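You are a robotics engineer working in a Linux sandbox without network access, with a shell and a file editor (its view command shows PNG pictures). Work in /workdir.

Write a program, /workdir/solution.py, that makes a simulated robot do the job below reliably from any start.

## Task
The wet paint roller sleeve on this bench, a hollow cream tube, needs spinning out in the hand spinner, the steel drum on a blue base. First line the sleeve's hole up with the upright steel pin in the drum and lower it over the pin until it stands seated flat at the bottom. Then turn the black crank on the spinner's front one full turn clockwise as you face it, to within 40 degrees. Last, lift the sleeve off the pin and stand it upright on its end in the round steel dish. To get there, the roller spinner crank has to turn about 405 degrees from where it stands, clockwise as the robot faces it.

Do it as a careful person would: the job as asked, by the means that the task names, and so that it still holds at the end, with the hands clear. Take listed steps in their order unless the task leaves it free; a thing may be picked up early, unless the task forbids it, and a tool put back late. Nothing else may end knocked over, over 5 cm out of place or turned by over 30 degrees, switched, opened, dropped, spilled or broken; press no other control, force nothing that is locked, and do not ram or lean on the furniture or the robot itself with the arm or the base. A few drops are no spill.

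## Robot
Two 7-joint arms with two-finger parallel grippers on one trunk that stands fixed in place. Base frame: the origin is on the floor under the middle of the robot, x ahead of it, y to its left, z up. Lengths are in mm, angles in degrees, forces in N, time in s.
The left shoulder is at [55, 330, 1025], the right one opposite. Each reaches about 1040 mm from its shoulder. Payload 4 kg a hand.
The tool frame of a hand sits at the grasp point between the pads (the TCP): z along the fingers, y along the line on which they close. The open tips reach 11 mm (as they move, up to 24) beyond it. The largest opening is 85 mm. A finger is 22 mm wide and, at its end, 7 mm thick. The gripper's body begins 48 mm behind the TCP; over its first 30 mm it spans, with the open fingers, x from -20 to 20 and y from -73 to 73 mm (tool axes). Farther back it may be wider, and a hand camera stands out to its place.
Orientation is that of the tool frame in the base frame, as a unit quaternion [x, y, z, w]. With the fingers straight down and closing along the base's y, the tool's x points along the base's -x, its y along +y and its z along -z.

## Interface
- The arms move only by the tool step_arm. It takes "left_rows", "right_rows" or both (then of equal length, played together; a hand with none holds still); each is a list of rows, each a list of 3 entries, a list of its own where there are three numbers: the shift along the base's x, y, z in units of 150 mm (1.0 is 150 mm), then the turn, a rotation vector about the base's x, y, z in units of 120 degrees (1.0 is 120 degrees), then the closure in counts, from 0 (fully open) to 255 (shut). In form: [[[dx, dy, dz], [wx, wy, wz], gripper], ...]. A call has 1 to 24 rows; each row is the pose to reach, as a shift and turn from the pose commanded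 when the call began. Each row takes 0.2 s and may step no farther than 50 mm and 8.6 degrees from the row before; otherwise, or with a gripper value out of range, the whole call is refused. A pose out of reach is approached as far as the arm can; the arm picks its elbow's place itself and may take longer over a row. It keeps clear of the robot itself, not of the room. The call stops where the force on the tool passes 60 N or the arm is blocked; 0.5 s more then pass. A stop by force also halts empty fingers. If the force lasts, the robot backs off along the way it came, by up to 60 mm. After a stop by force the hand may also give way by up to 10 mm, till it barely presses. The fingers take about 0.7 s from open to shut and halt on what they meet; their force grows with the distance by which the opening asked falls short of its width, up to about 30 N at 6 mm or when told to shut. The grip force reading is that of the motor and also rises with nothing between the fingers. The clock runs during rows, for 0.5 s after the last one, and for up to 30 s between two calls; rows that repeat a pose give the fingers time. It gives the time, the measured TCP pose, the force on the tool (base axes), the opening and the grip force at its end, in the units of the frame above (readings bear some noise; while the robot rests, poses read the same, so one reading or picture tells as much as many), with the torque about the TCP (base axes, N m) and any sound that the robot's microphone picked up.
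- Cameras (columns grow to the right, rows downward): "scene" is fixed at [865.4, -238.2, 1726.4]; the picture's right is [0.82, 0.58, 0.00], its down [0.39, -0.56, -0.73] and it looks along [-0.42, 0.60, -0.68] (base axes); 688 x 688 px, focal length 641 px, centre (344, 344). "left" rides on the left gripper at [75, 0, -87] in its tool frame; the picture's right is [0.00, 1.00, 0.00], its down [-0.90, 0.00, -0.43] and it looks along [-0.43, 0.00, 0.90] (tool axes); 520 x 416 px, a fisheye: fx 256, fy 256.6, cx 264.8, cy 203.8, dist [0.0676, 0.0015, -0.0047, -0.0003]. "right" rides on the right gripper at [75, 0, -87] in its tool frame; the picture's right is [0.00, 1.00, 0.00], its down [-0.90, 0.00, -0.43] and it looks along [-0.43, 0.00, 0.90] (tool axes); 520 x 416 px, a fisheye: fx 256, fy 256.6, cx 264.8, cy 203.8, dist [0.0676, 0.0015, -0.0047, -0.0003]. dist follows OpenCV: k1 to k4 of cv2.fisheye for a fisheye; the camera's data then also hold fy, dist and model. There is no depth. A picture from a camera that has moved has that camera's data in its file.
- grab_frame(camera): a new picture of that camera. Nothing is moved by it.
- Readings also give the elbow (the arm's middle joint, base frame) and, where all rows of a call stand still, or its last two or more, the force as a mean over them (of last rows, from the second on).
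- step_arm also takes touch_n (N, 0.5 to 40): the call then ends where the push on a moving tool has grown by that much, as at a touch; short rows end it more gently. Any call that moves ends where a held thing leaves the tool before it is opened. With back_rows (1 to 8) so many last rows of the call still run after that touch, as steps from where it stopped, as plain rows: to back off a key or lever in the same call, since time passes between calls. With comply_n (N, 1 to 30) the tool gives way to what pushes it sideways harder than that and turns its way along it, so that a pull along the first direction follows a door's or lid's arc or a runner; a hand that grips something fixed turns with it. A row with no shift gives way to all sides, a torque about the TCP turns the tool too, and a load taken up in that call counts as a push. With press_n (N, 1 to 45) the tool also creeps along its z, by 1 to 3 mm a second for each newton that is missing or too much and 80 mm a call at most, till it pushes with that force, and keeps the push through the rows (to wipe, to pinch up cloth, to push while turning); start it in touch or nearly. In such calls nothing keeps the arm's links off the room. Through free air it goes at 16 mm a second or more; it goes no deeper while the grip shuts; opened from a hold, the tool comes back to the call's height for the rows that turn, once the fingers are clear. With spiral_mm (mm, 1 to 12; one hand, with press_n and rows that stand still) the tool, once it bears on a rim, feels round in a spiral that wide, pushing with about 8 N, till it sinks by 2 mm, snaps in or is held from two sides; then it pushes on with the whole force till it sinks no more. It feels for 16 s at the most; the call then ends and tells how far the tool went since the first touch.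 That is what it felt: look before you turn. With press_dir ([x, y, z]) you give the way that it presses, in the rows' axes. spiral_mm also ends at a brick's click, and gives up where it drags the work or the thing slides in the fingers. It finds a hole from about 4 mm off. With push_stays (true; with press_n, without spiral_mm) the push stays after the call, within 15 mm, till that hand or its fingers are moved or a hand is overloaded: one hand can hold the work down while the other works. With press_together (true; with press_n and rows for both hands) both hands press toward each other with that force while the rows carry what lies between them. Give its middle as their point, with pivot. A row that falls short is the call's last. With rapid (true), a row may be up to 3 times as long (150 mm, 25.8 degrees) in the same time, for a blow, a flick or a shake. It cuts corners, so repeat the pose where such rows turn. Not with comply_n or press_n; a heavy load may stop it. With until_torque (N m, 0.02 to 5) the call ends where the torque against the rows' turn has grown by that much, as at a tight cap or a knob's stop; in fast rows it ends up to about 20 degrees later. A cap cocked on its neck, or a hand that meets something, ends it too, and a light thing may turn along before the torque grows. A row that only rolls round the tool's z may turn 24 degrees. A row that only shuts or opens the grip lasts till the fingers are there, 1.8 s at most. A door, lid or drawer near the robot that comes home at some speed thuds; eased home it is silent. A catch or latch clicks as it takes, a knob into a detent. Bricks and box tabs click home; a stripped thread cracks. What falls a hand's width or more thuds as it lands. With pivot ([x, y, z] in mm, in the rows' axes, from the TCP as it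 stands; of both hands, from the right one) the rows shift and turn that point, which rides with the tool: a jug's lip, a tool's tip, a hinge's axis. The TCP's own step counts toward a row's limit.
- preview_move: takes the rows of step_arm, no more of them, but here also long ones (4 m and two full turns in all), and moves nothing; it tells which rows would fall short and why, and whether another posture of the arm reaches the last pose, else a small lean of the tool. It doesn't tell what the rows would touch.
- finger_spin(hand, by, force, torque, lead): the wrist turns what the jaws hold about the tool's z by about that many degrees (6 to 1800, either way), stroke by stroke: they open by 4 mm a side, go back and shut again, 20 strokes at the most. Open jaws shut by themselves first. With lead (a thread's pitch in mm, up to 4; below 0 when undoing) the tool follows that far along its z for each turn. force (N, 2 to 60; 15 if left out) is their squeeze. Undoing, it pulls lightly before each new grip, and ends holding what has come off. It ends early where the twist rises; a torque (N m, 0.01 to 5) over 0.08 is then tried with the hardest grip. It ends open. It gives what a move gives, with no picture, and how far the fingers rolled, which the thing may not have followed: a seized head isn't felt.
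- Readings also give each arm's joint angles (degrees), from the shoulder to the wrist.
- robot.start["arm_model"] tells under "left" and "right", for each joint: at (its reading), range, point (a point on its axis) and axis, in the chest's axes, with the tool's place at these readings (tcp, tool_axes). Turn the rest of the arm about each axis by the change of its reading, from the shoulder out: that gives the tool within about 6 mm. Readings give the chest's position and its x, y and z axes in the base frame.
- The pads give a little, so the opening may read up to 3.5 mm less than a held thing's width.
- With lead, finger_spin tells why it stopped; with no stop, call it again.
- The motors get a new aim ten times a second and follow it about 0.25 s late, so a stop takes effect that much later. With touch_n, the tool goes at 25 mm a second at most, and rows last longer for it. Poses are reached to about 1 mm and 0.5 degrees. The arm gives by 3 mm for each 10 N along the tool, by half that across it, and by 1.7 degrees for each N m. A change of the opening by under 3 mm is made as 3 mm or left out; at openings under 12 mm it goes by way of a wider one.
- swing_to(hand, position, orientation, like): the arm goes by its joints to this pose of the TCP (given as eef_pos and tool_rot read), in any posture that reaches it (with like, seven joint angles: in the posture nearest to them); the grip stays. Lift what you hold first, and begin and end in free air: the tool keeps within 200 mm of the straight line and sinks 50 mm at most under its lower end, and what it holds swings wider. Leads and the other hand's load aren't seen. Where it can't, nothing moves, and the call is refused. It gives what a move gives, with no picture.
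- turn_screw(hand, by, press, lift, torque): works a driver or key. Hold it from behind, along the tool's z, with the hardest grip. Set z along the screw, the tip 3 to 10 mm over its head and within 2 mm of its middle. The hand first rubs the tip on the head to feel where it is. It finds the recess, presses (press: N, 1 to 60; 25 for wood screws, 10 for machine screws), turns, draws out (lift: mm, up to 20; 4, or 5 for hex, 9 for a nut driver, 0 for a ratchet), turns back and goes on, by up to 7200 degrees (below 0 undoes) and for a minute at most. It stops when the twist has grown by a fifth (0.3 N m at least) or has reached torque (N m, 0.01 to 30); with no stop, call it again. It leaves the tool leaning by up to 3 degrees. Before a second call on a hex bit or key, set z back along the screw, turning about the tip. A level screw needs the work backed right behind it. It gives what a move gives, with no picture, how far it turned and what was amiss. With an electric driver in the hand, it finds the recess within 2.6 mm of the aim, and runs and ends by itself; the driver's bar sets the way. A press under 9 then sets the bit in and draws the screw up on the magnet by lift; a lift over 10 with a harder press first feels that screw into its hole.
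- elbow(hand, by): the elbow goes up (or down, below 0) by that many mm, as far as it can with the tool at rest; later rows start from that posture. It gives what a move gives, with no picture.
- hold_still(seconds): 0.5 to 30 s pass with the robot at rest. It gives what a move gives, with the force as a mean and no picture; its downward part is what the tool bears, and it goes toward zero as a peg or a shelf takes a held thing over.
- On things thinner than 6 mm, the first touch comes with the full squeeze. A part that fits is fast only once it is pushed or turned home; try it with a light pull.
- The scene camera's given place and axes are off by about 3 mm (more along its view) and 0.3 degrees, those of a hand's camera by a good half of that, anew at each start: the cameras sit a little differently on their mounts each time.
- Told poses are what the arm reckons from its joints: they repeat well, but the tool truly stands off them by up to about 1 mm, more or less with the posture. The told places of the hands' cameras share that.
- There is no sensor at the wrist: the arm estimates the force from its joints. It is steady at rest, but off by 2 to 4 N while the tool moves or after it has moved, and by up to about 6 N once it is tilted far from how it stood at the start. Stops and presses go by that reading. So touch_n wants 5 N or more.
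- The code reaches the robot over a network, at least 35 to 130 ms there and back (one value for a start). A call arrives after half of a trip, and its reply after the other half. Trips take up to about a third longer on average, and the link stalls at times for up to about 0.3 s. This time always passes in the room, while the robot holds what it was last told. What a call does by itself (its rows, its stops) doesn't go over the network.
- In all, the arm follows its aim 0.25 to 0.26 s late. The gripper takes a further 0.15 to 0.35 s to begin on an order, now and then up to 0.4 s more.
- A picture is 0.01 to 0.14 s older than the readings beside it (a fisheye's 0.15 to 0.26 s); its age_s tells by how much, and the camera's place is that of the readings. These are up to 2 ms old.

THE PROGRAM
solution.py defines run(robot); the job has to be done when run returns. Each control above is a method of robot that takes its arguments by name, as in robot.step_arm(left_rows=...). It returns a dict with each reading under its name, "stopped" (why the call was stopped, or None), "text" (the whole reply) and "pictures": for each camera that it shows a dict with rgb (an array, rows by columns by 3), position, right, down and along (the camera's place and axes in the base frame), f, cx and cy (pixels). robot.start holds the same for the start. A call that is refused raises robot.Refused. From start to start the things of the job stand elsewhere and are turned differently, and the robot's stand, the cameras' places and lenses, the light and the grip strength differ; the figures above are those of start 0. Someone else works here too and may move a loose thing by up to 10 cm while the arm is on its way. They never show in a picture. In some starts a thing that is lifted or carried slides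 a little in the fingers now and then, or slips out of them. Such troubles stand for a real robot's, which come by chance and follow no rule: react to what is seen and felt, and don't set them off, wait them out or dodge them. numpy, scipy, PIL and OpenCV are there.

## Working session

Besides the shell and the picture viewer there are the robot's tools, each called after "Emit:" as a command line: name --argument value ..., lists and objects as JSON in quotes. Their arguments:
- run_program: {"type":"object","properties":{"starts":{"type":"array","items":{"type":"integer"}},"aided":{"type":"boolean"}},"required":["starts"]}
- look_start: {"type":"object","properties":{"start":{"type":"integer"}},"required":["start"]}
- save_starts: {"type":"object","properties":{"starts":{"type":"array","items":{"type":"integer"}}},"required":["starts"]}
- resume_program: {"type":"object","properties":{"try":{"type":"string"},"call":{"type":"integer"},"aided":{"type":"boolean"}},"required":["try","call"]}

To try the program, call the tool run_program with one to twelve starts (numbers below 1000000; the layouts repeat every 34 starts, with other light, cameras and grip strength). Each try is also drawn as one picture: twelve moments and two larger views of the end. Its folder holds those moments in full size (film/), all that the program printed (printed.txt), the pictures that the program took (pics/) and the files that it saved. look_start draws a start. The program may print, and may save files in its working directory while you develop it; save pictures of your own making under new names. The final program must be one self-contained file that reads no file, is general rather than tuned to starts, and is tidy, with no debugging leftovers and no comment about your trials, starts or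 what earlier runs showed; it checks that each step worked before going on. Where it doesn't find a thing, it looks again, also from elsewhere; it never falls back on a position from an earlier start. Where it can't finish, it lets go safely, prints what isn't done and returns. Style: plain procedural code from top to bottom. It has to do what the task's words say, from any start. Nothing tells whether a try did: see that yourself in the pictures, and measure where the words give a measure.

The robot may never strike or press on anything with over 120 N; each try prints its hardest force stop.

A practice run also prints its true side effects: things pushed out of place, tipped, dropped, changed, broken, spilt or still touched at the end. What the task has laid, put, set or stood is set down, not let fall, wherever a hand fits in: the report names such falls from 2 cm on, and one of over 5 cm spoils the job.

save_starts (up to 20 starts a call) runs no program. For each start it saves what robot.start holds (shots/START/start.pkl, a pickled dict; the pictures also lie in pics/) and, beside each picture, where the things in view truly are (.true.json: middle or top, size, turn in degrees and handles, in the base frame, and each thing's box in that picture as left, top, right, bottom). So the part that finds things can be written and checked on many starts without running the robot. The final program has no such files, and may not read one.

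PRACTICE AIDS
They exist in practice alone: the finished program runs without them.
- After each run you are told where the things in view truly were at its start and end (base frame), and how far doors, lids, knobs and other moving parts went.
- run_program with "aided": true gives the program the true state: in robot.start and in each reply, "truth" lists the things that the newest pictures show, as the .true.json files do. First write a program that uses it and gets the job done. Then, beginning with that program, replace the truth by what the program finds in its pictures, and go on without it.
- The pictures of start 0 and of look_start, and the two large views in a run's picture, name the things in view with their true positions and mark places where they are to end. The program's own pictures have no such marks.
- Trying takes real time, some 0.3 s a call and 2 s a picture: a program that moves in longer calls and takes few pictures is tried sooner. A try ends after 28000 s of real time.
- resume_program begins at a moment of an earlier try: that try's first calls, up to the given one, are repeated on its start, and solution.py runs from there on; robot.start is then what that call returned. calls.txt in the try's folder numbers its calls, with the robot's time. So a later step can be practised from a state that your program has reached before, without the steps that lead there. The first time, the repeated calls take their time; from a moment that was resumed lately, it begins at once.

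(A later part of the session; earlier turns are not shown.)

```bash
cd /workdir/dev; wc -l p*.py; cat build.sh; cat p1_motion.py
```

```text
  401 p1_motion.py
  309 p2_vision.py
  604 p3_job.py
   39 p8_debug.py
  112 p9_aided.py
   25 p9_drop.py
   28 p9_exp.py
 1518 total
cd /workdir/dev; cat p1_motion.py p2_vision.py p3_job.py p8_debug.py $1 > ../solution.py; python3 -m pyflakes ../solution.py 2>/dev/null; python3 -c "import ast;ast.parse(open('/workdir/solution.py').read())"
from functools import partial
from itertools import product

import cv2
import numpy as np
from scipy.ndimage import maximum_filter
from scipy.spatial.transform import Rotation

BENCH_Z = 880.0
SLEEVE_R, HOLE_R, SLEEVE_LEN = 29.5, 19.7, 180.0
DRUM_R, DRUM_Z = 95.0, 1110.0
PIN_Z, SEAT_Z = 1128.0, 1002.0
CRANK_Z, CRANK_R = 975.0, 60.0
DISH_R, DISH_Z, DISH_FLOOR_Z = 75.0, 920.0, 894.0
UP = np.array([0.0, 0.0, 1.0])
HANDS = ('left', 'right')
OUTLINES = [[(-150, -130, 886), (150, -130, 886), (150, 130, 886), (-150, 130, 886), (-150, -130, 886)],
            [(-280, 900, 880), (-280, 350, 880), (-280, -187, 880), (400, -187, 880)]]
MACHINES = np.array([
    [-110, -110, 880, 110, 110, 972],       # spinner's housing
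    [-112, 327, 880, 232, 870, 1295],       # paint shaker
    [-265, 425, 880, -155, 665, 1005],      # paint cans
], float)
FURNITURE = np.array([
    *MACHINES,
    [-280, -190, 600, 420, 2000, 880],      # bench
    [-150, -130, 880, 150, 130, 890],       # spinner's plate
    [-145, -18, 957, -110, 18, 993],        # crank's hub
    [-140, 345, 1050, -110, 430, 1190],     # shaker's dial and buttons
    [-170, 465, 1050, -110, 495, 1210],     # its door handle
    [5, 540, 1290, 115, 650, 1400],         # its clamp screw
    [148, -157, 1558, 420, 2000, 2000],     # shelf
    [410, -2000, 0, 600, 2000, 2500],       # wall
    [350, 230, 1060, 420, 350, 1180],       # socket
    [-200, -1000, 0, 420, -290, 930],       # sink
], float)
CRANK_SWEEP = np.array([[-210, -72, 903, -110, 72, 1047]], float)


def unit(v):
    return v / np.linalg.norm(v, axis=-1, keepdims=True)


def wrap(deg):
    return (deg + 180.0) % 360.0 - 180.0


def heading(deg):
    return np.array([np.cos(np.radians(deg)), np.sin(np.radians(deg)), 0.0])


def azimuth(v):
    return np.degrees(np.arctan2(v[1], v[0]))


def bench_axes(yaw):
    return np.array([heading(yaw), heading(yaw + 90), UP]).T


def to_base(job, p):
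    return np.asarray(p, float) @ bench_axes(job['yaw']).T + job['origin']


def to_bench(job, p):
    return (np.asarray(p, float) - job['origin']) @ bench_axes(job['yaw'])


def make_pose(p, turn, tilt):
    return np.array([p[0], p[1], p[2], turn, tilt], float)


def raised(pose, z):
    return make_pose([pose[0], pose[1], z], pose[3], pose[4])


def tool_axes(pose):
    out, s, c = heading(pose[3]), np.sin(np.radians(pose[4])), np.cos(np.radians(pose[4]))
    return np.array([c * out + s * UP, heading(pose[3] - 90), s * out - c * UP]).T


def tool_frame(job, hand):
    now = job['now']
    return np.array(now[hand + '_eef_pos']), Rotation.from_quat(now[hand + '_tool_rot']).as_matrix()


def pose_now(job, hand):
    p, axes = tool_frame(job, hand)
    turn = azimuth(axes[:, 1]) + 90
    return make_pose(p, turn, np.degrees(np.arctan2(axes[:, 2] @ heading(turn), -axes[2, 2])))


def forward(job, hand, q):
    model = job['arms'][hand]
    rot, shift = np.eye(3), job['chest'].copy()
    points, axes = np.zeros((7, 3)), np.zeros((7, 3))
    for i in range(7):
        axis, point = model['axis'][i], model['point'][i]
        points[i], axes[i] = rot @ point + shift, rot @ axis
        rot = rot @ cv2.Rodrigues(axis * np.radians(q[i] - model['at'][i]))[0]
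        shift = points[i] - rot @ point
    return points, axes, rot @ model['tcp'] + shift, rot @ model['tool_axes'].T


def reach(job, hand, q, pose):
    limits = job['arms'][hand]['range']
    want = tool_axes(pose)
    for _ in range(6):
        points, axes, tcp, rot = forward(job, hand, q)
        error = np.r_[pose[:3] - tcp, 300 * cv2.Rodrigues(want @ rot.T)[0].ravel()]
        if np.abs(error).max() < 1.5:
            return q, (points, axes, tcp, rot)
        jac = np.vstack([np.cross(axes, tcp - points).T, 300 * axes.T])
        free = np.clip(np.minimum(q - limits[:, 0], limits[:, 1] - q) / 10, 0.02, 1)
        step = jac.T @ np.linalg.solve(jac @ jac.T + 25 * np.eye(6), error)
        free[step * (q - limits.mean(1)) < 0] = 1
        step = free * (jac.T @ np.linalg.solve(jac * free @ jac.T + 25 * np.eye(6), error))
        q = np.clip(q + np.degrees(step) / max(1, np.abs(step).max() / 0.3), limits[:, 0] - 0.6, limits[:, 1] + 0.6)
    return None, None


def arm_balls(arm, opening):
    points, axes, tcp, rot = arm
    half = opening / 2
    tip = 21 - 10 * (opening / 85) ** 2
    balls = [(0, 0, z, 46) for z in (-150, -190, -230, -270)]
    balls += [(0, 0, -110, 40), (0, 0, -80, 32), (81, 0, -97, 22), (56, 0, -118, 15), (-48, 0, -106, 28)]
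    for s in (-1, 1):
        balls += [(55, 25 * s, -158, 28), (0, s * (half + 2), tip - 8, 12), (0, s * (half + 6), tip - 28, 14),
                  (0, s * (half + 13), tip - 53, 20), (0, s * (46 + half / 4), -74, 20)]
    balls = np.array(balls, float)
    balls[:, :3] = balls[:, :3] @ rot.T + tcp
    shoulder, elbow, wrist = points[1], points[3], points[5]
    links = np.vstack([wrist + 28 * axes[5], wrist - 28 * axes[5], np.linspace(wrist, elbow, 7)[1:-1],
                       elbow + 30 * axes[3], elbow - 30 * axes[3], np.linspace(elbow, shoulder, 8)[1:]])
    return np.vstack([balls, np.c_[links, [44] * 2 + [46] * 5 + [52] * 9]])


def box_distances(points, boxes):
    """For each point, its distance from the nearest box; below zero inside of one."""
    d = np.maximum(boxes[:, :3] - points[..., None, :], points[..., None, :] - boxes[:, 3:])
    return (np.linalg.norm(np.maximum(d, 0), axis=-1) + np.minimum(d.max(-1), 0)).min(-1)


def box_gap(balls, boxes):
    return (box_distances(balls[:, :3], boxes) - balls[:, 3]).min()


def tube_gap(balls, a, b, radius):
    """Least distance of the balls from the cylinder from a to b."""
    a, b = np.asarray(a, float), np.asarray(b, float)
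    d, axis = balls[:, :3] - (a + b) / 2, unit(b - a)
    along = d @ axis
    side = np.linalg.norm(d - along[:, None] * axis, axis=1) - radius
    over = np.abs(along) - np.linalg.norm(b - a) / 2
    return (np.hypot(np.maximum(side, 0), np.maximum(over, 0)) + np.minimum(np.maximum(side, over), 0) - balls[:, 3]).min()


def joints(job, hand):
    return np.array(job['now'][hand + '_joint angles'], float)


def arm_now(job, hand):
    return forward(job, hand, joints(job, hand))[:2] + tool_frame(job, hand)


def other_arm(job, hand):
    return arm_balls(arm_now(job, HANDS[hand == 'left']), 85)


def held_ends(job):
    """Top and foot of the sleeve in the hand, in the base frame."""
    p, axes = tool_frame(job, job['hand'])
    return job['held'] @ axes.T + p


def clearance(job, arm, opening, other, near):
    """Least gap between the arm, with what it holds, and everything that isn't named in near."""
    balls = arm_balls(arm, opening)
    local = np.c_[to_bench(job, balls[:, :3]), balls[:, 3]]
    local[-14:, 3] += 10
    shoulder = arm[0][1]
    boxes = np.vstack([FURNITURE, job['brush']])
    gaps = [box_gap(local, boxes), tube_gap(local, BENCH_Z * UP, DRUM_Z * UP, DRUM_R + 2),
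            tube_gap(balls[:-14], shoulder - 600 * UP, shoulder + 50 * UP, 70),
            tube_gap(balls, [60, 0, 0], [60, 0, 3000], 50),
            (np.linalg.norm(balls[:, None, :3] - other[:, :3], axis=2) - balls[:, 3:] - other[:, 3]).min() - 30]
    if job['dish'] is not None:
        gaps.append(tube_gap(balls, job['dish'], job['dish'] + DISH_Z * UP, DISH_R))
    if 'crank' not in near:
        gaps.append(box_gap(local, CRANK_SWEEP))
    if 'sleeve' not in near and job['held'] is not None:
        load = np.c_[to_bench(job, np.linspace(*job['held'], 9)[1:-1] @ arm[3].T + arm[2]), [SLEEVE_R + 3] * 7]
        gaps += [box_gap(load, boxes) + 12, box_gap(load, CRANK_SWEEP),
                 tube_gap(load, BENCH_Z * UP, PIN_Z * UP, DRUM_R + 12) + 18]
    elif 'sleeve' not in near and job['sleeve'] is not None:
        gaps.append(tube_gap(balls, *job['sleeve'], SLEEVE_R))
    return min(gaps)


def crowding(gap):
    return max(0, 35 - gap) ** 2 / 150 + max(0, 8 - gap) * 3


def strain(job, hand, q):
    limits = job['arms'][hand]['range']
    slack = min((q - limits[:, 0] - [0, 0, 0, 12, 0, 0, 0]).min(), (limits[:, 1] - q).min())
    return max(0, 15 - slack) ** 2 / 100


def between(a, b, step_mm, step_deg):
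    turn = np.hypot(b[3] - a[3], b[4] - a[4])
    n = int(np.ceil(max(np.linalg.norm(b[:3] - a[:3]) / step_mm, turn / step_deg, 1)))
    return np.linspace(a, b, n + 1)[1:]


def rehearse(job, hand, q, last, legs, other, bound):
    cost, least = 0.0, np.inf
    for pose, opening, near in legs:
        worst = 0.0
        for step in between(last, pose, 35, 12):
            q_next, arm = reach(job, hand, q, step)
            if q_next is None:
                return np.inf, -np.inf
            gap = clearance(job, arm, opening, other, near)
            cost += np.abs(q_next - q).max() / 150
            worst = max(worst, crowding(gap) + strain(job, hand, q_next))
            q, least = q_next, min(least, gap)
            if cost + worst > bound:
                return np.inf, -np.inf
        cost, last = cost + worst, pose
    return cost, least


def zyz(rot):
    first = np.degrees([np.arctan2(rot[1, 2], rot[0, 2]), np.arccos(np.clip(rot[2, 2], -1, 1)),
                        np.arctan2(rot[2, 1], -rot[2, 0])])
    return first, wrap(first * [1, -1, 1] + [180, 0, 180])


def postures(job, hand, pose, swivel):
    points, axes, tcp, rot = forward(job, hand, np.zeros(7))
    upper, fore, last = np.diff([points[1, 2], points[3, 2], points[5, 2], tcp[2]])
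    want = tool_axes(pose)
    span = pose[:3] - last * want[:, 2] - points[1]
    far = np.linalg.norm(span)
    if not upper - fore < far < upper + fore:
        return []
    side = unit(np.cross(UP, span))
    hinge = np.cos(np.radians(swivel)) * side + np.sin(np.radians(swivel)) * np.cross(span / far, side)
    rise = np.arccos((upper ** 2 + far ** 2 - fore ** 2) / (2 * upper * far))
    bend = np.arccos((far ** 2 - upper ** 2 - fore ** 2) / (2 * upper * fore))
    along = cv2.Rodrigues(-rise * hinge)[0] @ span / far
    frame = np.array([np.cross(hinge, along), hinge, along]).T
    shoulder = min(zyz(frame), key=lambda a: abs(a[2]) + 0.5 * abs(a[0]))
    limits = job['arms'][hand]['range']
    found = []
    for wrist in zyz((cv2.Rodrigues(bend * hinge)[0] @ frame).T @ want @ rot.T):
        q = np.r_[shoulder, np.degrees(bend), wrist] * np.sign(axes.sum(1))
        if (q > limits[:, 0]).all() and (q < limits[:, 1]).all():
            found.append(reach(job, hand, q, pose))
    return [(q, arm) for q, arm in found if q is not None]


def swing_cost(job, hand, stops, opening, other, bound):
    cost, worst, least = 0.0, 0.0, np.inf
    for a, b in zip(stops, stops[1:]):
        cost += 0.3 + np.abs(b - a).max() / 150
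        ends = np.array([forward(job, hand, q)[2] for q in (a, b)])
        for share in np.linspace(0, 1, int(np.abs((b - a) * [1, 1, 1, 1, 0.5, 0.5, 0.2]).max() / 2.5) + 3)[1:]:
            arm = forward(job, hand, a + (b - a) * share)
            gap = clearance(job, arm, opening, other, ())
            worst, least = max(worst, crowding(gap - 80 * share * (1 - share))), min(least, gap)
            stray = np.linalg.norm(arm[2] - ends[0] - share * (ends[1] - ends[0]))
            if cost + worst > bound or stray > 170 or arm[2][2] < ends[:, 2].min() - 35:
                return np.inf, -np.inf
    return cost + worst, least


def plan_swing(job, hand, options, attempt):
    other, q_now = other_arm(job, hand), joints(job, hand)
    firsts = []
    for extra, legs in options:
        for swivel in (0, -20, 20, -40, 40, -60, 60):
            for q, arm in postures(job, hand, legs[0][0], swivel):
                gap = clearance(job, arm, legs[0][1], other, legs[0][2])
                cost = extra + (swivel / 50) ** 2 + crowding(gap) + strain(job, hand, q) + np.abs(q - q_now).max() / 150
                firsts.append((cost, gap, q, legs))
    goals, bound = [], 80.0
    for cost, gap, q, legs in sorted(firsts, key=lambda f: f[0]):
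        if cost < bound:
            more, least = rehearse(job, hand, q, legs[0][0], legs[1:], other, bound - cost)
            if min(gap, least) > 0:
                goals.append((cost + more, q, legs, min(gap, least)))
                bound = min(bound, cost + more + 2)
    goals = sorted(goals, key=lambda g: g[0])[:8]
    rng = np.random.default_rng(attempt)
    best, best_cost, best_gap = None, 200.0, -np.inf
    for trial in range(len(goals) if attempt else 0, 400 if goals else 0):
        if trial >= len(goals) and (best_gap > 24 or (best_gap > 8 and trial > 100)):
            break
        cost, q, legs, dbg = goals[trial % len(goals)]
        stops = [q_now, q]
        if trial >= len(goals):
            via = q_now + (q - q_now) * np.clip(rng.uniform() + rng.normal(0, 0.2, 7), 0, 1) + rng.normal([0, -10, 0, 0, 0, 0, 0], 12)
            stops.insert(1, np.clip(via, *(job['arms'][hand]['range'] + [8, -8]).T))
        more, least = swing_cost(job, hand, stops, legs[0][1], other, best_cost - cost)
        if least > 0:
            best, best_cost, best_gap = (stops[1:], [leg[0] for leg in legs]), cost + more, least
            job['dbg'] = (round(best_cost, 1), round(dbg), round(least), len(stops) - 1)
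    return best


def plan_carry(job, hand, options, attempt):
    other, here = other_arm(job, hand), pose_now(job, hand)
    rng = np.random.default_rng(attempt)
    routes = []
    for extra, legs in options:
        turn = wrap(legs[0][0][3] - here[3])
        for way in [turn] + ([turn - 360 * np.sign(turn)] if abs(turn) > 90 else []):
            shift = np.array([0, 0, 0, here[3] + way - legs[0][0][3], 0])
            routes.append((extra, [(pose + shift, opening, near) for pose, opening, near in legs]))
    routes.sort(key=lambda route: route[0] + abs(route[1][0][0][3] - here[3]) / 100)
    best, best_cost, best_gap = None, 80.0, -np.inf
    for trial in range(2 * len(routes) + 400):
        if trial >= 2 * len(routes) and (best_gap > 15 or (best_gap > 4 and trial > 2 * len(routes) + 60)):
            break
        extra, legs = routes[trial % len(routes)]
        goal = legs[0][0]
        if trial >= 2 * len(routes):
            via = here + (goal - here) * rng.uniform(0, 1, 3)[[0, 0, 0, 1, 2]] + rng.normal(0, [50, 50, 0, 15, 0])
            via[2] += rng.uniform(0, 1) ** 0.4 * (max(here[2], goal[2]) + 30 - via[2])
            legs = [(via,) + legs[0][1:]] + legs
        elif trial < len(routes):
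            via = raised(here if here[2] < goal[2] else goal, max(here[2], goal[2]))
            legs = [(via,) + legs[0][1:]] + legs
        cost, least = rehearse(job, hand, joints(job, hand), here, legs, other, best_cost - extra)
        if least > 0:
            best, best_cost, best_gap = [leg[0] for leg in legs], cost + extra, least
            job['dbg'] = (round(best_cost, 1), round(least), trial)
    return best


def swing(job, options):
    """Swings the empty hand to the first pose of the best option and gives that option's poses, or None."""
    hand = job['hand']
    for attempt in range(4):
        plan = plan_swing(job, hand, options, attempt)
        dbg(job, 'swing', plan and (job['dbg'], wrap(plan[1][0][3] - job['yaw']), plan[1][0][4]))
        if plan is None:
            return None
        stops, poses = plan
        for q in stops:
            p, axes = (poses[0][:3], tool_axes(poses[0])) if q is stops[-1] else forward(job, hand, q)[2:]
            try:
                job['now'].update(job['robot'].swing_to(hand=hand, position=p.tolist(), like=q.tolist(),
                                                        orientation=Rotation.from_matrix(axes).as_quat().tolist()))
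            except job['robot'].Refused as e:
                dbg(job, 'REFUSED', str(e))
                break
            if job['now']['stopped']:
                dbg(job, 'STOPPED swing', job['now']['stopped'])
                break
        else:
            return poses
    return None


def play(job, hand, poses, grip=None, origin=None, **options):
    if grip is not None:
        job['grip'][hand] = grip
    p, axes = tool_frame(job, hand) if origin is None else (origin[:3], tool_axes(origin))
    rows = [[((pose[:3] - p) / 150).tolist(),
             (Rotation.from_matrix(tool_axes(pose) @ axes.T).as_rotvec(degrees=True) / 120).tolist(),
             int(job['grip'][hand])] for pose in poses]
    reply = job['robot'].step_arm(**{hand + '_rows': rows}, **options)
    job['now'].update(reply)
    if reply['stopped']: dbg(job, 'stop', reply['stopped'][11:60])
    return reply['stopped']


def move(job, hand, targets, step_mm=40.0, step_deg=8.0, **options):
    """Moves the hand on straight lines through the targets, and tells whether it has arrived."""
    poses, last = [], pose_now(job, hand)
    last[3] = targets[0][3] + wrap(last[3] - targets[0][3]) if options.pop('short', True) else last[3]
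    for target in targets:
        poses += list(between(last, target, step_mm, step_deg))
        last = target
    for part in np.array_split(np.array(poses), int(np.ceil(len(poses) / 24))):
        stopped = play(job, hand, part, **options)
        p, axes = tool_frame(job, hand)
        if stopped or np.linalg.norm(p - part[-1, :3]) > 8 or np.abs(axes - tool_axes(part[-1])).max() > 0.035:
            if not stopped: dbg(job, 'SHORT', p - part[-1, :3], np.abs(axes - tool_axes(part[-1])).max(), joints(job, hand))
            return False
    return True


def new_job(robot):
    start = robot.start
    return {'robot': robot, 'now': dict(start), 'chest': np.array(start['chest position']),
            'arms': {h: {k: np.array(v, float) for k, v in start['arm_model'][h].items()} for h in ('left', 'right')},
            'grip': {'left': 0, 'right': 0}, 'held': None, 'sleeve': None, 'dish': None, 'scene_shift': np.zeros(3), 'origin': None, 'hand': None, 'mount': np.zeros(3), 'brush': np.zeros((0, 6))}
```

```bash
cd /workdir/dev; cat p2_vision.py
```

```text
# ---------------------------------------------------------------- seeing

def lens_curve(picture, angle):
    return angle * np.polyval(np.r_[picture['dist'][::-1], 1], angle ** 2)


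def project(picture, points):
    """Pixel columns and rows of base-frame points; what lies behind the camera falls outside the picture."""
    d = points - picture['position']
    x, y, z = d @ picture['right'], d @ picture['down'], d @ picture['along']
    scale = 1 / np.maximum(z, 0.1)
    if picture.get('model') == 'fisheye':
        r = np.hypot(x, y) + 1e-9
        angle = np.arctan2(r, z)
        scale = np.where(angle < 1.1, lens_curve(picture, angle) / r, 1e3)
    return picture['cx'] - 0.5 + picture['f'] * scale * x, picture['cy'] - 0.5 + picture['fy'] * scale * y


def sight_range(job, picture):
    """How far each pixel sees before an arm, the held sleeve or a machine is in the way."""
    rows, columns = picture['rgb'].shape[:2]
    x, y = np.meshgrid((np.arange(2, columns, 4) - picture['cx']) / picture['f'],
                       (np.arange(2, rows, 4) - picture['cy']) / picture['fy'])
    z = np.ones_like(x)
    if picture.get('model') == 'fisheye':
        angles, r = np.linspace(0, 1.5, 100), np.hypot(x, y) + 1e-9
        z = r / np.tan(np.interp(r, lens_curve(picture, angles), angles))
    rays = unit(np.dstack([x, y, z]) @ np.array([picture['right'], picture['down'], picture['along']]) + 1e-9)
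    ranges = np.full(x.shape, 1e4)
    balls = [arm_balls(arm_now(job, hand), job['now'][hand + '_gripper_width']) for hand in HANDS]
    if job['held'] is not None:
        top, foot = held_ends(job)
        balls.append(np.c_[np.linspace(top, foot, 12), [SLEEVE_R + 2] * 12])
    for ball in np.vstack(balls):
        to = ball[:3] - picture['position']
        far = np.linalg.norm(to)
        if far > ball[3] + 20:
            ranges = np.where(rays @ to > np.sqrt(far ** 2 - ball[3] ** 2), np.minimum(ranges, far), ranges)
    if job['origin'] is not None:
        eye, rays = to_bench(job, picture['position']), rays @ bench_axes(job['yaw'])
        for box in MACHINES:
            a, b = (box[:3] - eye) / rays, (box[3:] - eye) / rays
            enter, leave = np.minimum(a, b).max(2), np.maximum(a, b).min(2)
            ranges = np.where((enter > 0) & (enter < leave), np.minimum(ranges, enter + 15), ranges)
        for height in np.linspace(CRANK_Z, DRUM_Z, 8):
            far = (height - eye[2]) / rays[..., 2]
            hit = (far > 0) & (np.linalg.norm(eye[:2] + far[..., None] * rays[..., :2], axis=2) < DRUM_R + 6)
            ranges = np.where(hit, np.minimum(ranges, far + 15), ranges)
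    return cv2.resize(ranges.astype(np.float32), (columns, rows), interpolation=cv2.INTER_NEAREST)


def prepare(job, camera, picture):
    """The picture with sharp and softened maps of its edges' directions, which hardly depend on the light."""
    picture = {'fy': picture['f'], **picture}
    if camera == job['hand']:
        picture['position'] = picture['position'] + tool_frame(job, camera)[1] @ job['mount']
    elif camera == 'scene':
        picture['position'] = picture['position'] + job['scene_shift']
    image = cv2.GaussianBlur(np.asarray(picture['rgb'], np.float32), (0, 0), 1.0)
    image = np.log(image + min(100, 0.9 * image.mean()))
    image += 1.5 * (image - image.mean(2, keepdims=True))
    gx, gy = cv2.Scharr(image, -1, 1, 0) / 32, cv2.Scharr(image, -1, 0, 1) / 32
    size = np.sqrt((gx * gx + gy * gy).mean(2)) + 1e-6
    crest = np.maximum(size - 0.9 * cv2.GaussianBlur(size, (0, 0), 3.0), 0)
    sharp = np.dstack([(gx * gx - gy * gy).mean(2) / size, 2 * (gx * gy).mean(2) / size, gx.mean(2), gy.mean(2)])
    sharp *= (crest / (crest + 0.004) / size)[..., None]
    return dict(picture, sharp=sharp, soft=cv2.GaussianBlur(sharp, (0, 0), 2.0), range=sight_range(job, picture))


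def unmasked(picture):
    return dict(picture, range=np.full_like(picture['range'], 1e4))


def sample(field, u, v):
    return cv2.remap(field, u.astype(np.float32), v.astype(np.float32), cv2.INTER_LINEAR)


def edge_match(picture, lines, field, inside=0):
    """For each polyline, how much of it runs along an edge and how much of it is in view.

    With inside, the inner side of a ring has to be the lighter (1) or the darker (-1) one."""
    u, v = project(picture, lines)
    du, dv = np.diff(u), np.diff(v)
    u, v, length = u[:, 1:] - du / 2, v[:, 1:] - dv / 2, np.hypot(du, dv) + 1e-6
    nx, ny = dv / length, -du / length
    edges = sample(picture[field], u, v)
    if inside:
        match = inside * (edges[..., 2] * nx + edges[..., 3] * ny)
    else:
        match = edges[..., 0] * (nx * nx - ny * ny) + edges[..., 1] * 2 * nx * ny
    in_view = sample(picture['range'], u.round(), v.round()) > np.linalg.norm(lines[:, 1:] - picture['position'], axis=2)
    weight = in_view * np.minimum(length / 2.5, 1)
    return np.array([(match * weight).mean(1), weight.mean(1)])


def at_height(xy, z):
    return np.c_[xy[:, :2], np.broadcast_to(z, len(xy))]


def ring(centres, radius, count, first=(1, 0, 0), second=(0, 1, 0), span=180):
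    a = np.radians(np.linspace(-span, span, count + 1))[:, None]
    first, second = np.asarray(first)[..., None, :], np.asarray(second)[..., None, :]
    return centres[:, None] + radius * (np.cos(a) * first + np.sin(a) * second)


def stroke(a, b, count=16):
    return np.linspace(a, b, count + 1, axis=1)


def facing_axes(picture, a, b):
    """Across each axis from a to b: the way to the camera, the way square to that, and the camera's distance."""
    axis = unit(b - a)
    side = np.cross(picture['position'] - a + 1e-6, axis)
    return unit(np.cross(axis, side)), unit(side), np.linalg.norm(side, axis=1, keepdims=True)


def flank_match(picture, a, b, radius, field):
    """Edge match of the two straight sides of the cylinders from a to b."""
    front, side, far = facing_axes(picture, a, b)
    share = np.minimum(radius / far, 1)
    shifts = [radius * (share * front + s * np.sqrt(1 - share ** 2) * side) for s in (-1, 1)]
    return sum(edge_match(picture, stroke(a + s, b + s), field) for s in shifts) * (share[:, 0] < 0.8) / 2


def best_fit(match, pictures, low, high, step, keep=6):
    """The parameters between low and high that match the pictures best, and their score (0 to 1)."""
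    def score(parameters, field):
        hits, in_view = sum(match(picture, parameters, field) for picture in pictures)
        return hits / (in_view + 0.25)

    grid = np.stack(np.meshgrid(*[np.arange(a, b + s / 2, s) for a, b, s in zip(low, high, step)], indexing='ij'), -1)
    flat = grid.reshape(-1, len(step))
    values = np.concatenate([score(part, 'soft') for part in np.array_split(flat, len(flat) // 2000 + 1)])
    peaks = np.flatnonzero(values == maximum_filter(values.reshape(grid.shape[:-1]), 3).ravel())
    best = flat[peaks[np.argsort(-values[peaks])[:keep]]]
    around = np.stack(np.meshgrid(*[[0, -s, s] for s in step]), -1).reshape(-1, len(step))
    for size, field in [(0.5, 'soft')] * 2 + [(s, 'sharp') for s in (0.4, 0.25, 0.25, 0.12, 0.12, 0.06, 0.03)]:
        trials = best[:, None] + size * around
        values = score(trials.reshape(-1, len(step)), field).reshape(len(best), -1)
        best = trials[np.arange(len(best)), values.argmax(1)]
    return best[values.max(1).argmax()], values.max()


def pin_match(picture, xy, field):
    """Match of the bright chamfer round the pin's top."""
    tops = at_height(xy, PIN_Z)
    return (edge_match(picture, ring(tops, 13, 24), field, 1) + edge_match(picture, ring(tops, 9.6, 20), field, -1)) / 2


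def rim_match(xy, picture, lifts, field):
    """Match of the two edges of the drum's rim, if that seemed higher than it is by these lifts."""
    centres = at_height(np.broadcast_to(xy, (len(lifts), 2)), DRUM_Z + lifts[:, 0])
    inner, outer = (edge_match(picture, ring(centres, r, 48), field) for r in (DRUM_R - 4, DRUM_R))
    return (2 * inner + outer) / 3


def drum_match(picture, xy, field):
    rim = rim_match(xy, picture, 0 * xy, field)
    seat = edge_match(picture, ring(at_height(xy, SEAT_Z), 35, 24), field, 1)
    pin = edge_match(picture, ring(at_height(xy, PIN_Z), 13, 20), field, 1)
    wall = flank_match(picture, at_height(xy, CRANK_Z), at_height(xy, DRUM_Z), DRUM_R, field)
    return (3 * rim + seat + pin + wall) / 6


def base_match(origin, picture, yaws, field):
    """Match of the spinner's plate and the bench's edges, for each way in which they may be turned."""
    c, s = np.cos(np.radians(yaws[:, 0])), np.sin(np.radians(yaws[:, 0]))
    total = 0
    for outline in OUTLINES:
        corners = [at_height(origin[:2] + np.c_[c * u - s * v, s * u + c * v], z) for u, v, z in outline]
        total = total + sum(edge_match(picture, stroke(a, b, 24), field) for a, b in zip(corners, corners[1:]))
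    return total / 4


def has_room(job, a, b):
    """Whether sleeves with their ends at a and b would be above the bench, and neither in a machine nor behind one."""
    points = to_bench(job, np.array([0.85 * a + 0.15 * b, 0.15 * a + 0.85 * b]))
    lowest = np.minimum(a[:, 2], b[:, 2]) - SLEEVE_R * np.linalg.norm((a - b)[:, :2], axis=1) / SLEEVE_LEN
    behind = (points[..., :2] > MACHINES[1, :2]).all((0, 2))
    return (lowest > BENCH_Z - 12) & (box_distances(points, MACHINES).min(0) > 12) & ~behind


def sleeve_match(picture, a, b, field):
    """Match of sleeves with their ends at a and b."""
    a_nearer = ((a - b) * (picture['position'] - (a + b) / 2)).sum(1, keepdims=True) > 0
    near, far = np.where(a_nearer, a, b), np.where(a_nearer, b, a)
    front, side, _ = facing_axes(picture, near, far)
    face_on = np.clip(4 * (unit(near - far) * unit(picture['position'] - near)).sum(1) - 0.4, 0, 1)
    hole = edge_match(picture, ring(near, HOLE_R, 24, front, side), field, -1)
    back = edge_match(picture, ring(near, SLEEVE_R, 12, -front, -side, 90), field)
    arcs = [edge_match(picture, ring(end, SLEEVE_R, 12, front, side, 80), field) for end in (near, far)]
    flanks = flank_match(picture, near, far, SLEEVE_R, field)
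    return (face_on * (3 * hole + back) + arcs[0] + arcs[1] * (flanks[1] > 0) + 3 * flanks) / 8


def standing_match(picture, tops, field):
    return sleeve_match(picture, tops, tops - SLEEVE_LEN * UP, field)


def resting_ends(job, places):
    """The ends of sleeves that rest on the bench, from rows of the middle's u and v, a heading and a lean."""
    way, lean = np.radians(places[:, 2:].T)
    half = SLEEVE_LEN / 2 * np.c_[np.cos(way) * np.sin(lean), np.sin(way) * np.sin(lean), np.cos(lean)]
    middle = at_height(places, BENCH_Z + (SLEEVE_R - 2) * np.sin(lean) + np.abs(half[:, 2]))
    return to_base(job, middle + half), to_base(job, middle - half)


def resting_match(job, picture, places, field):
    """Match of sleeves that lie on the bench or lean on a machine."""
    tops, feet = resting_ends(job, places)
    likely = (places[:, 3] > 70) | (box_distances(to_bench(job, tops), MACHINES) < 65)
    likely[likely] = has_room(job, tops[likely], feet[likely])
    match = np.zeros((2, len(places)))
    if likely.any():
        match[:, likely] = sleeve_match(picture, tops[likely], feet[likely], field)
    return match


def refit_sleeve(job, pictures, a, b, low, high, step):
    """The ends of the sleeve that matches best near the one from a to b, and its score.

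    Varied are a's shift along the axis, toward the first camera and across, then the axis' lean in these two ways."""
    axes = np.vstack([unit(b - a), *facing_axes(pictures[0], a[None], b[None])[:2]])

    def ends(changes):
        first, (lean, across) = a + changes[:, :3] @ axes, np.radians(changes[:, 3:].T)
        return first, first + SLEEVE_LEN * unit(np.c_[np.cos(lean), np.sin(lean), np.tan(across)]) @ axes

    def match(picture, changes, field):
        return sleeve_match(picture, *ends(changes), field) * has_room(job, *ends(changes))

    changes, score = best_fit(match, pictures, low, high, step, 10)
    return np.vstack(ends(changes[None])), score


def dish_match(picture, xy, field):
    rim, floor = at_height(xy, DISH_Z), at_height(xy, DISH_FLOOR_Z - 4)
    front, side, _ = facing_axes(picture, rim, floor)
    return (2 * edge_match(picture, ring(rim, DISH_R, 48), field)
            + edge_match(picture, ring(floor, 64, 24, -front, -side, 105), field)) / 3


def crank_match(job, picture, angles, field):
    """Match of the crank's handle and arm at these angles."""
    root, tip, elbow = (crank_point(job, angles[:, 0], u) for u in (-143, -207, -134))
    hub = crank_point(job, angles[:, 0], -134, 12)
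    front, side, _ = facing_axes(picture, tip, root)
    end = edge_match(picture, ring(tip, 11, 12, front, side), field)
    return (4 * flank_match(picture, root, tip, 11, field) + flank_match(picture, hub, elbow, 6, field) + end) / 6


def crank_point(job, angle, u, radius=CRANK_R):
    """A point of the crank; the angle grows clockwise from three o'clock."""
    a = np.radians(angle)
    return to_base(job, np.stack([u + 0 * a, -radius * np.cos(a), CRANK_Z - radius * np.sin(a)], -1))


def see_held(job, picture):
    """Top and foot of the gripped sleeve, or None if it is gone. The camera looks down its hole, which the grip makes oval."""
    pictures, axes = [unmasked(picture)], bench_axes(pose_now(job, job['hand'])[3])
    eye, (top, foot) = picture['position'], held_ends(job)
    squash = job['now'][job['hand'] + '_gripper_width'] / 55.5

    def foot_match(picture, guesses, field):
        feet = foot + guesses[:, :3] @ axes.T
        return edge_match(picture, ring(feet, HOLE_R + 0.6, 32, axes[:, 0], axes[:, 1] * guesses[:, 3:]), field, 1)

    far, far_score = best_fit(foot_match, pictures, [-45, -10, -30, squash], [45, 10, 10, squash], [2.5, 2.5, 20, 0.03])
    sight = foot + axes @ far[:3] - eye
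    oval = axes[:, 0], axes[:, 1] * ((3 * far[3] + squash) / 4 if far_score > 0.65 else squash)

    def ends(shifts):
        tops = top + shifts @ axes.T
        return tops, eye + sight * (tops[:, 2:] - SLEEVE_LEN - eye[2]) / sight[2]

    def whole_match(picture, shifts, field):
        tops, feet = ends(shifts)
        total = (edge_match(picture, ring(tops, HOLE_R, 40, *oval), field, -1)
                 + edge_match(picture, ring(tops, SLEEVE_R, 40, *oval), field)
                 + edge_match(picture, ring(feet, HOLE_R + 0.6, 24, *oval), field, 1)) / 3
        total[0] -= 0.003 * np.minimum(np.linalg.norm(shifts, axis=1), 15)
        return total

    slid, score = best_fit(whole_match, pictures, [-15, -4.5, -39], [15, 4.5, 30], [1.5, 1.5, 3], 12)
    dbg(job, 'held', slid, score, far, far_score)
    if score < 0.33:
        return None
    return np.vstack(ends(slid[None])) if far_score > 0.42 else np.array([top, foot]) + axes @ slid


def see_held_flanks(job, picture):
    """Top and foot of a sleeve that the camera sees from the side, which may have swivelled between the pads, or None."""
    p, axes = tool_frame(job, job['hand'])
    radius = SLEEVE_R * job['now'][job['hand'] + '_gripper_width'] / 53

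    def ends(changes):
        swivel = Rotation.from_rotvec(changes[:, :1] * [0, 1, 0], degrees=True)
        return [(swivel.apply(end) + np.c_[0 * changes[:, 0], changes[:, 1:]]) @ axes.T + p for end in job['held']]

    def match(picture, changes, field):
        points = np.linspace(*ends(changes), 4)
        return sum(flank_match(picture, a, b, radius, field) for a, b in zip(points, points[1:]))

    changes, score = best_fit(match, [dict(picture, range=sight_range(dict(job, held=None), picture))],
                              [-36, -2, -6], [36, 2, 9], [2, 1, 1.5])
    dbg(job, 'flanks', changes, score)
    return np.vstack(ends(changes[None])) if score > 0.46 else None
```

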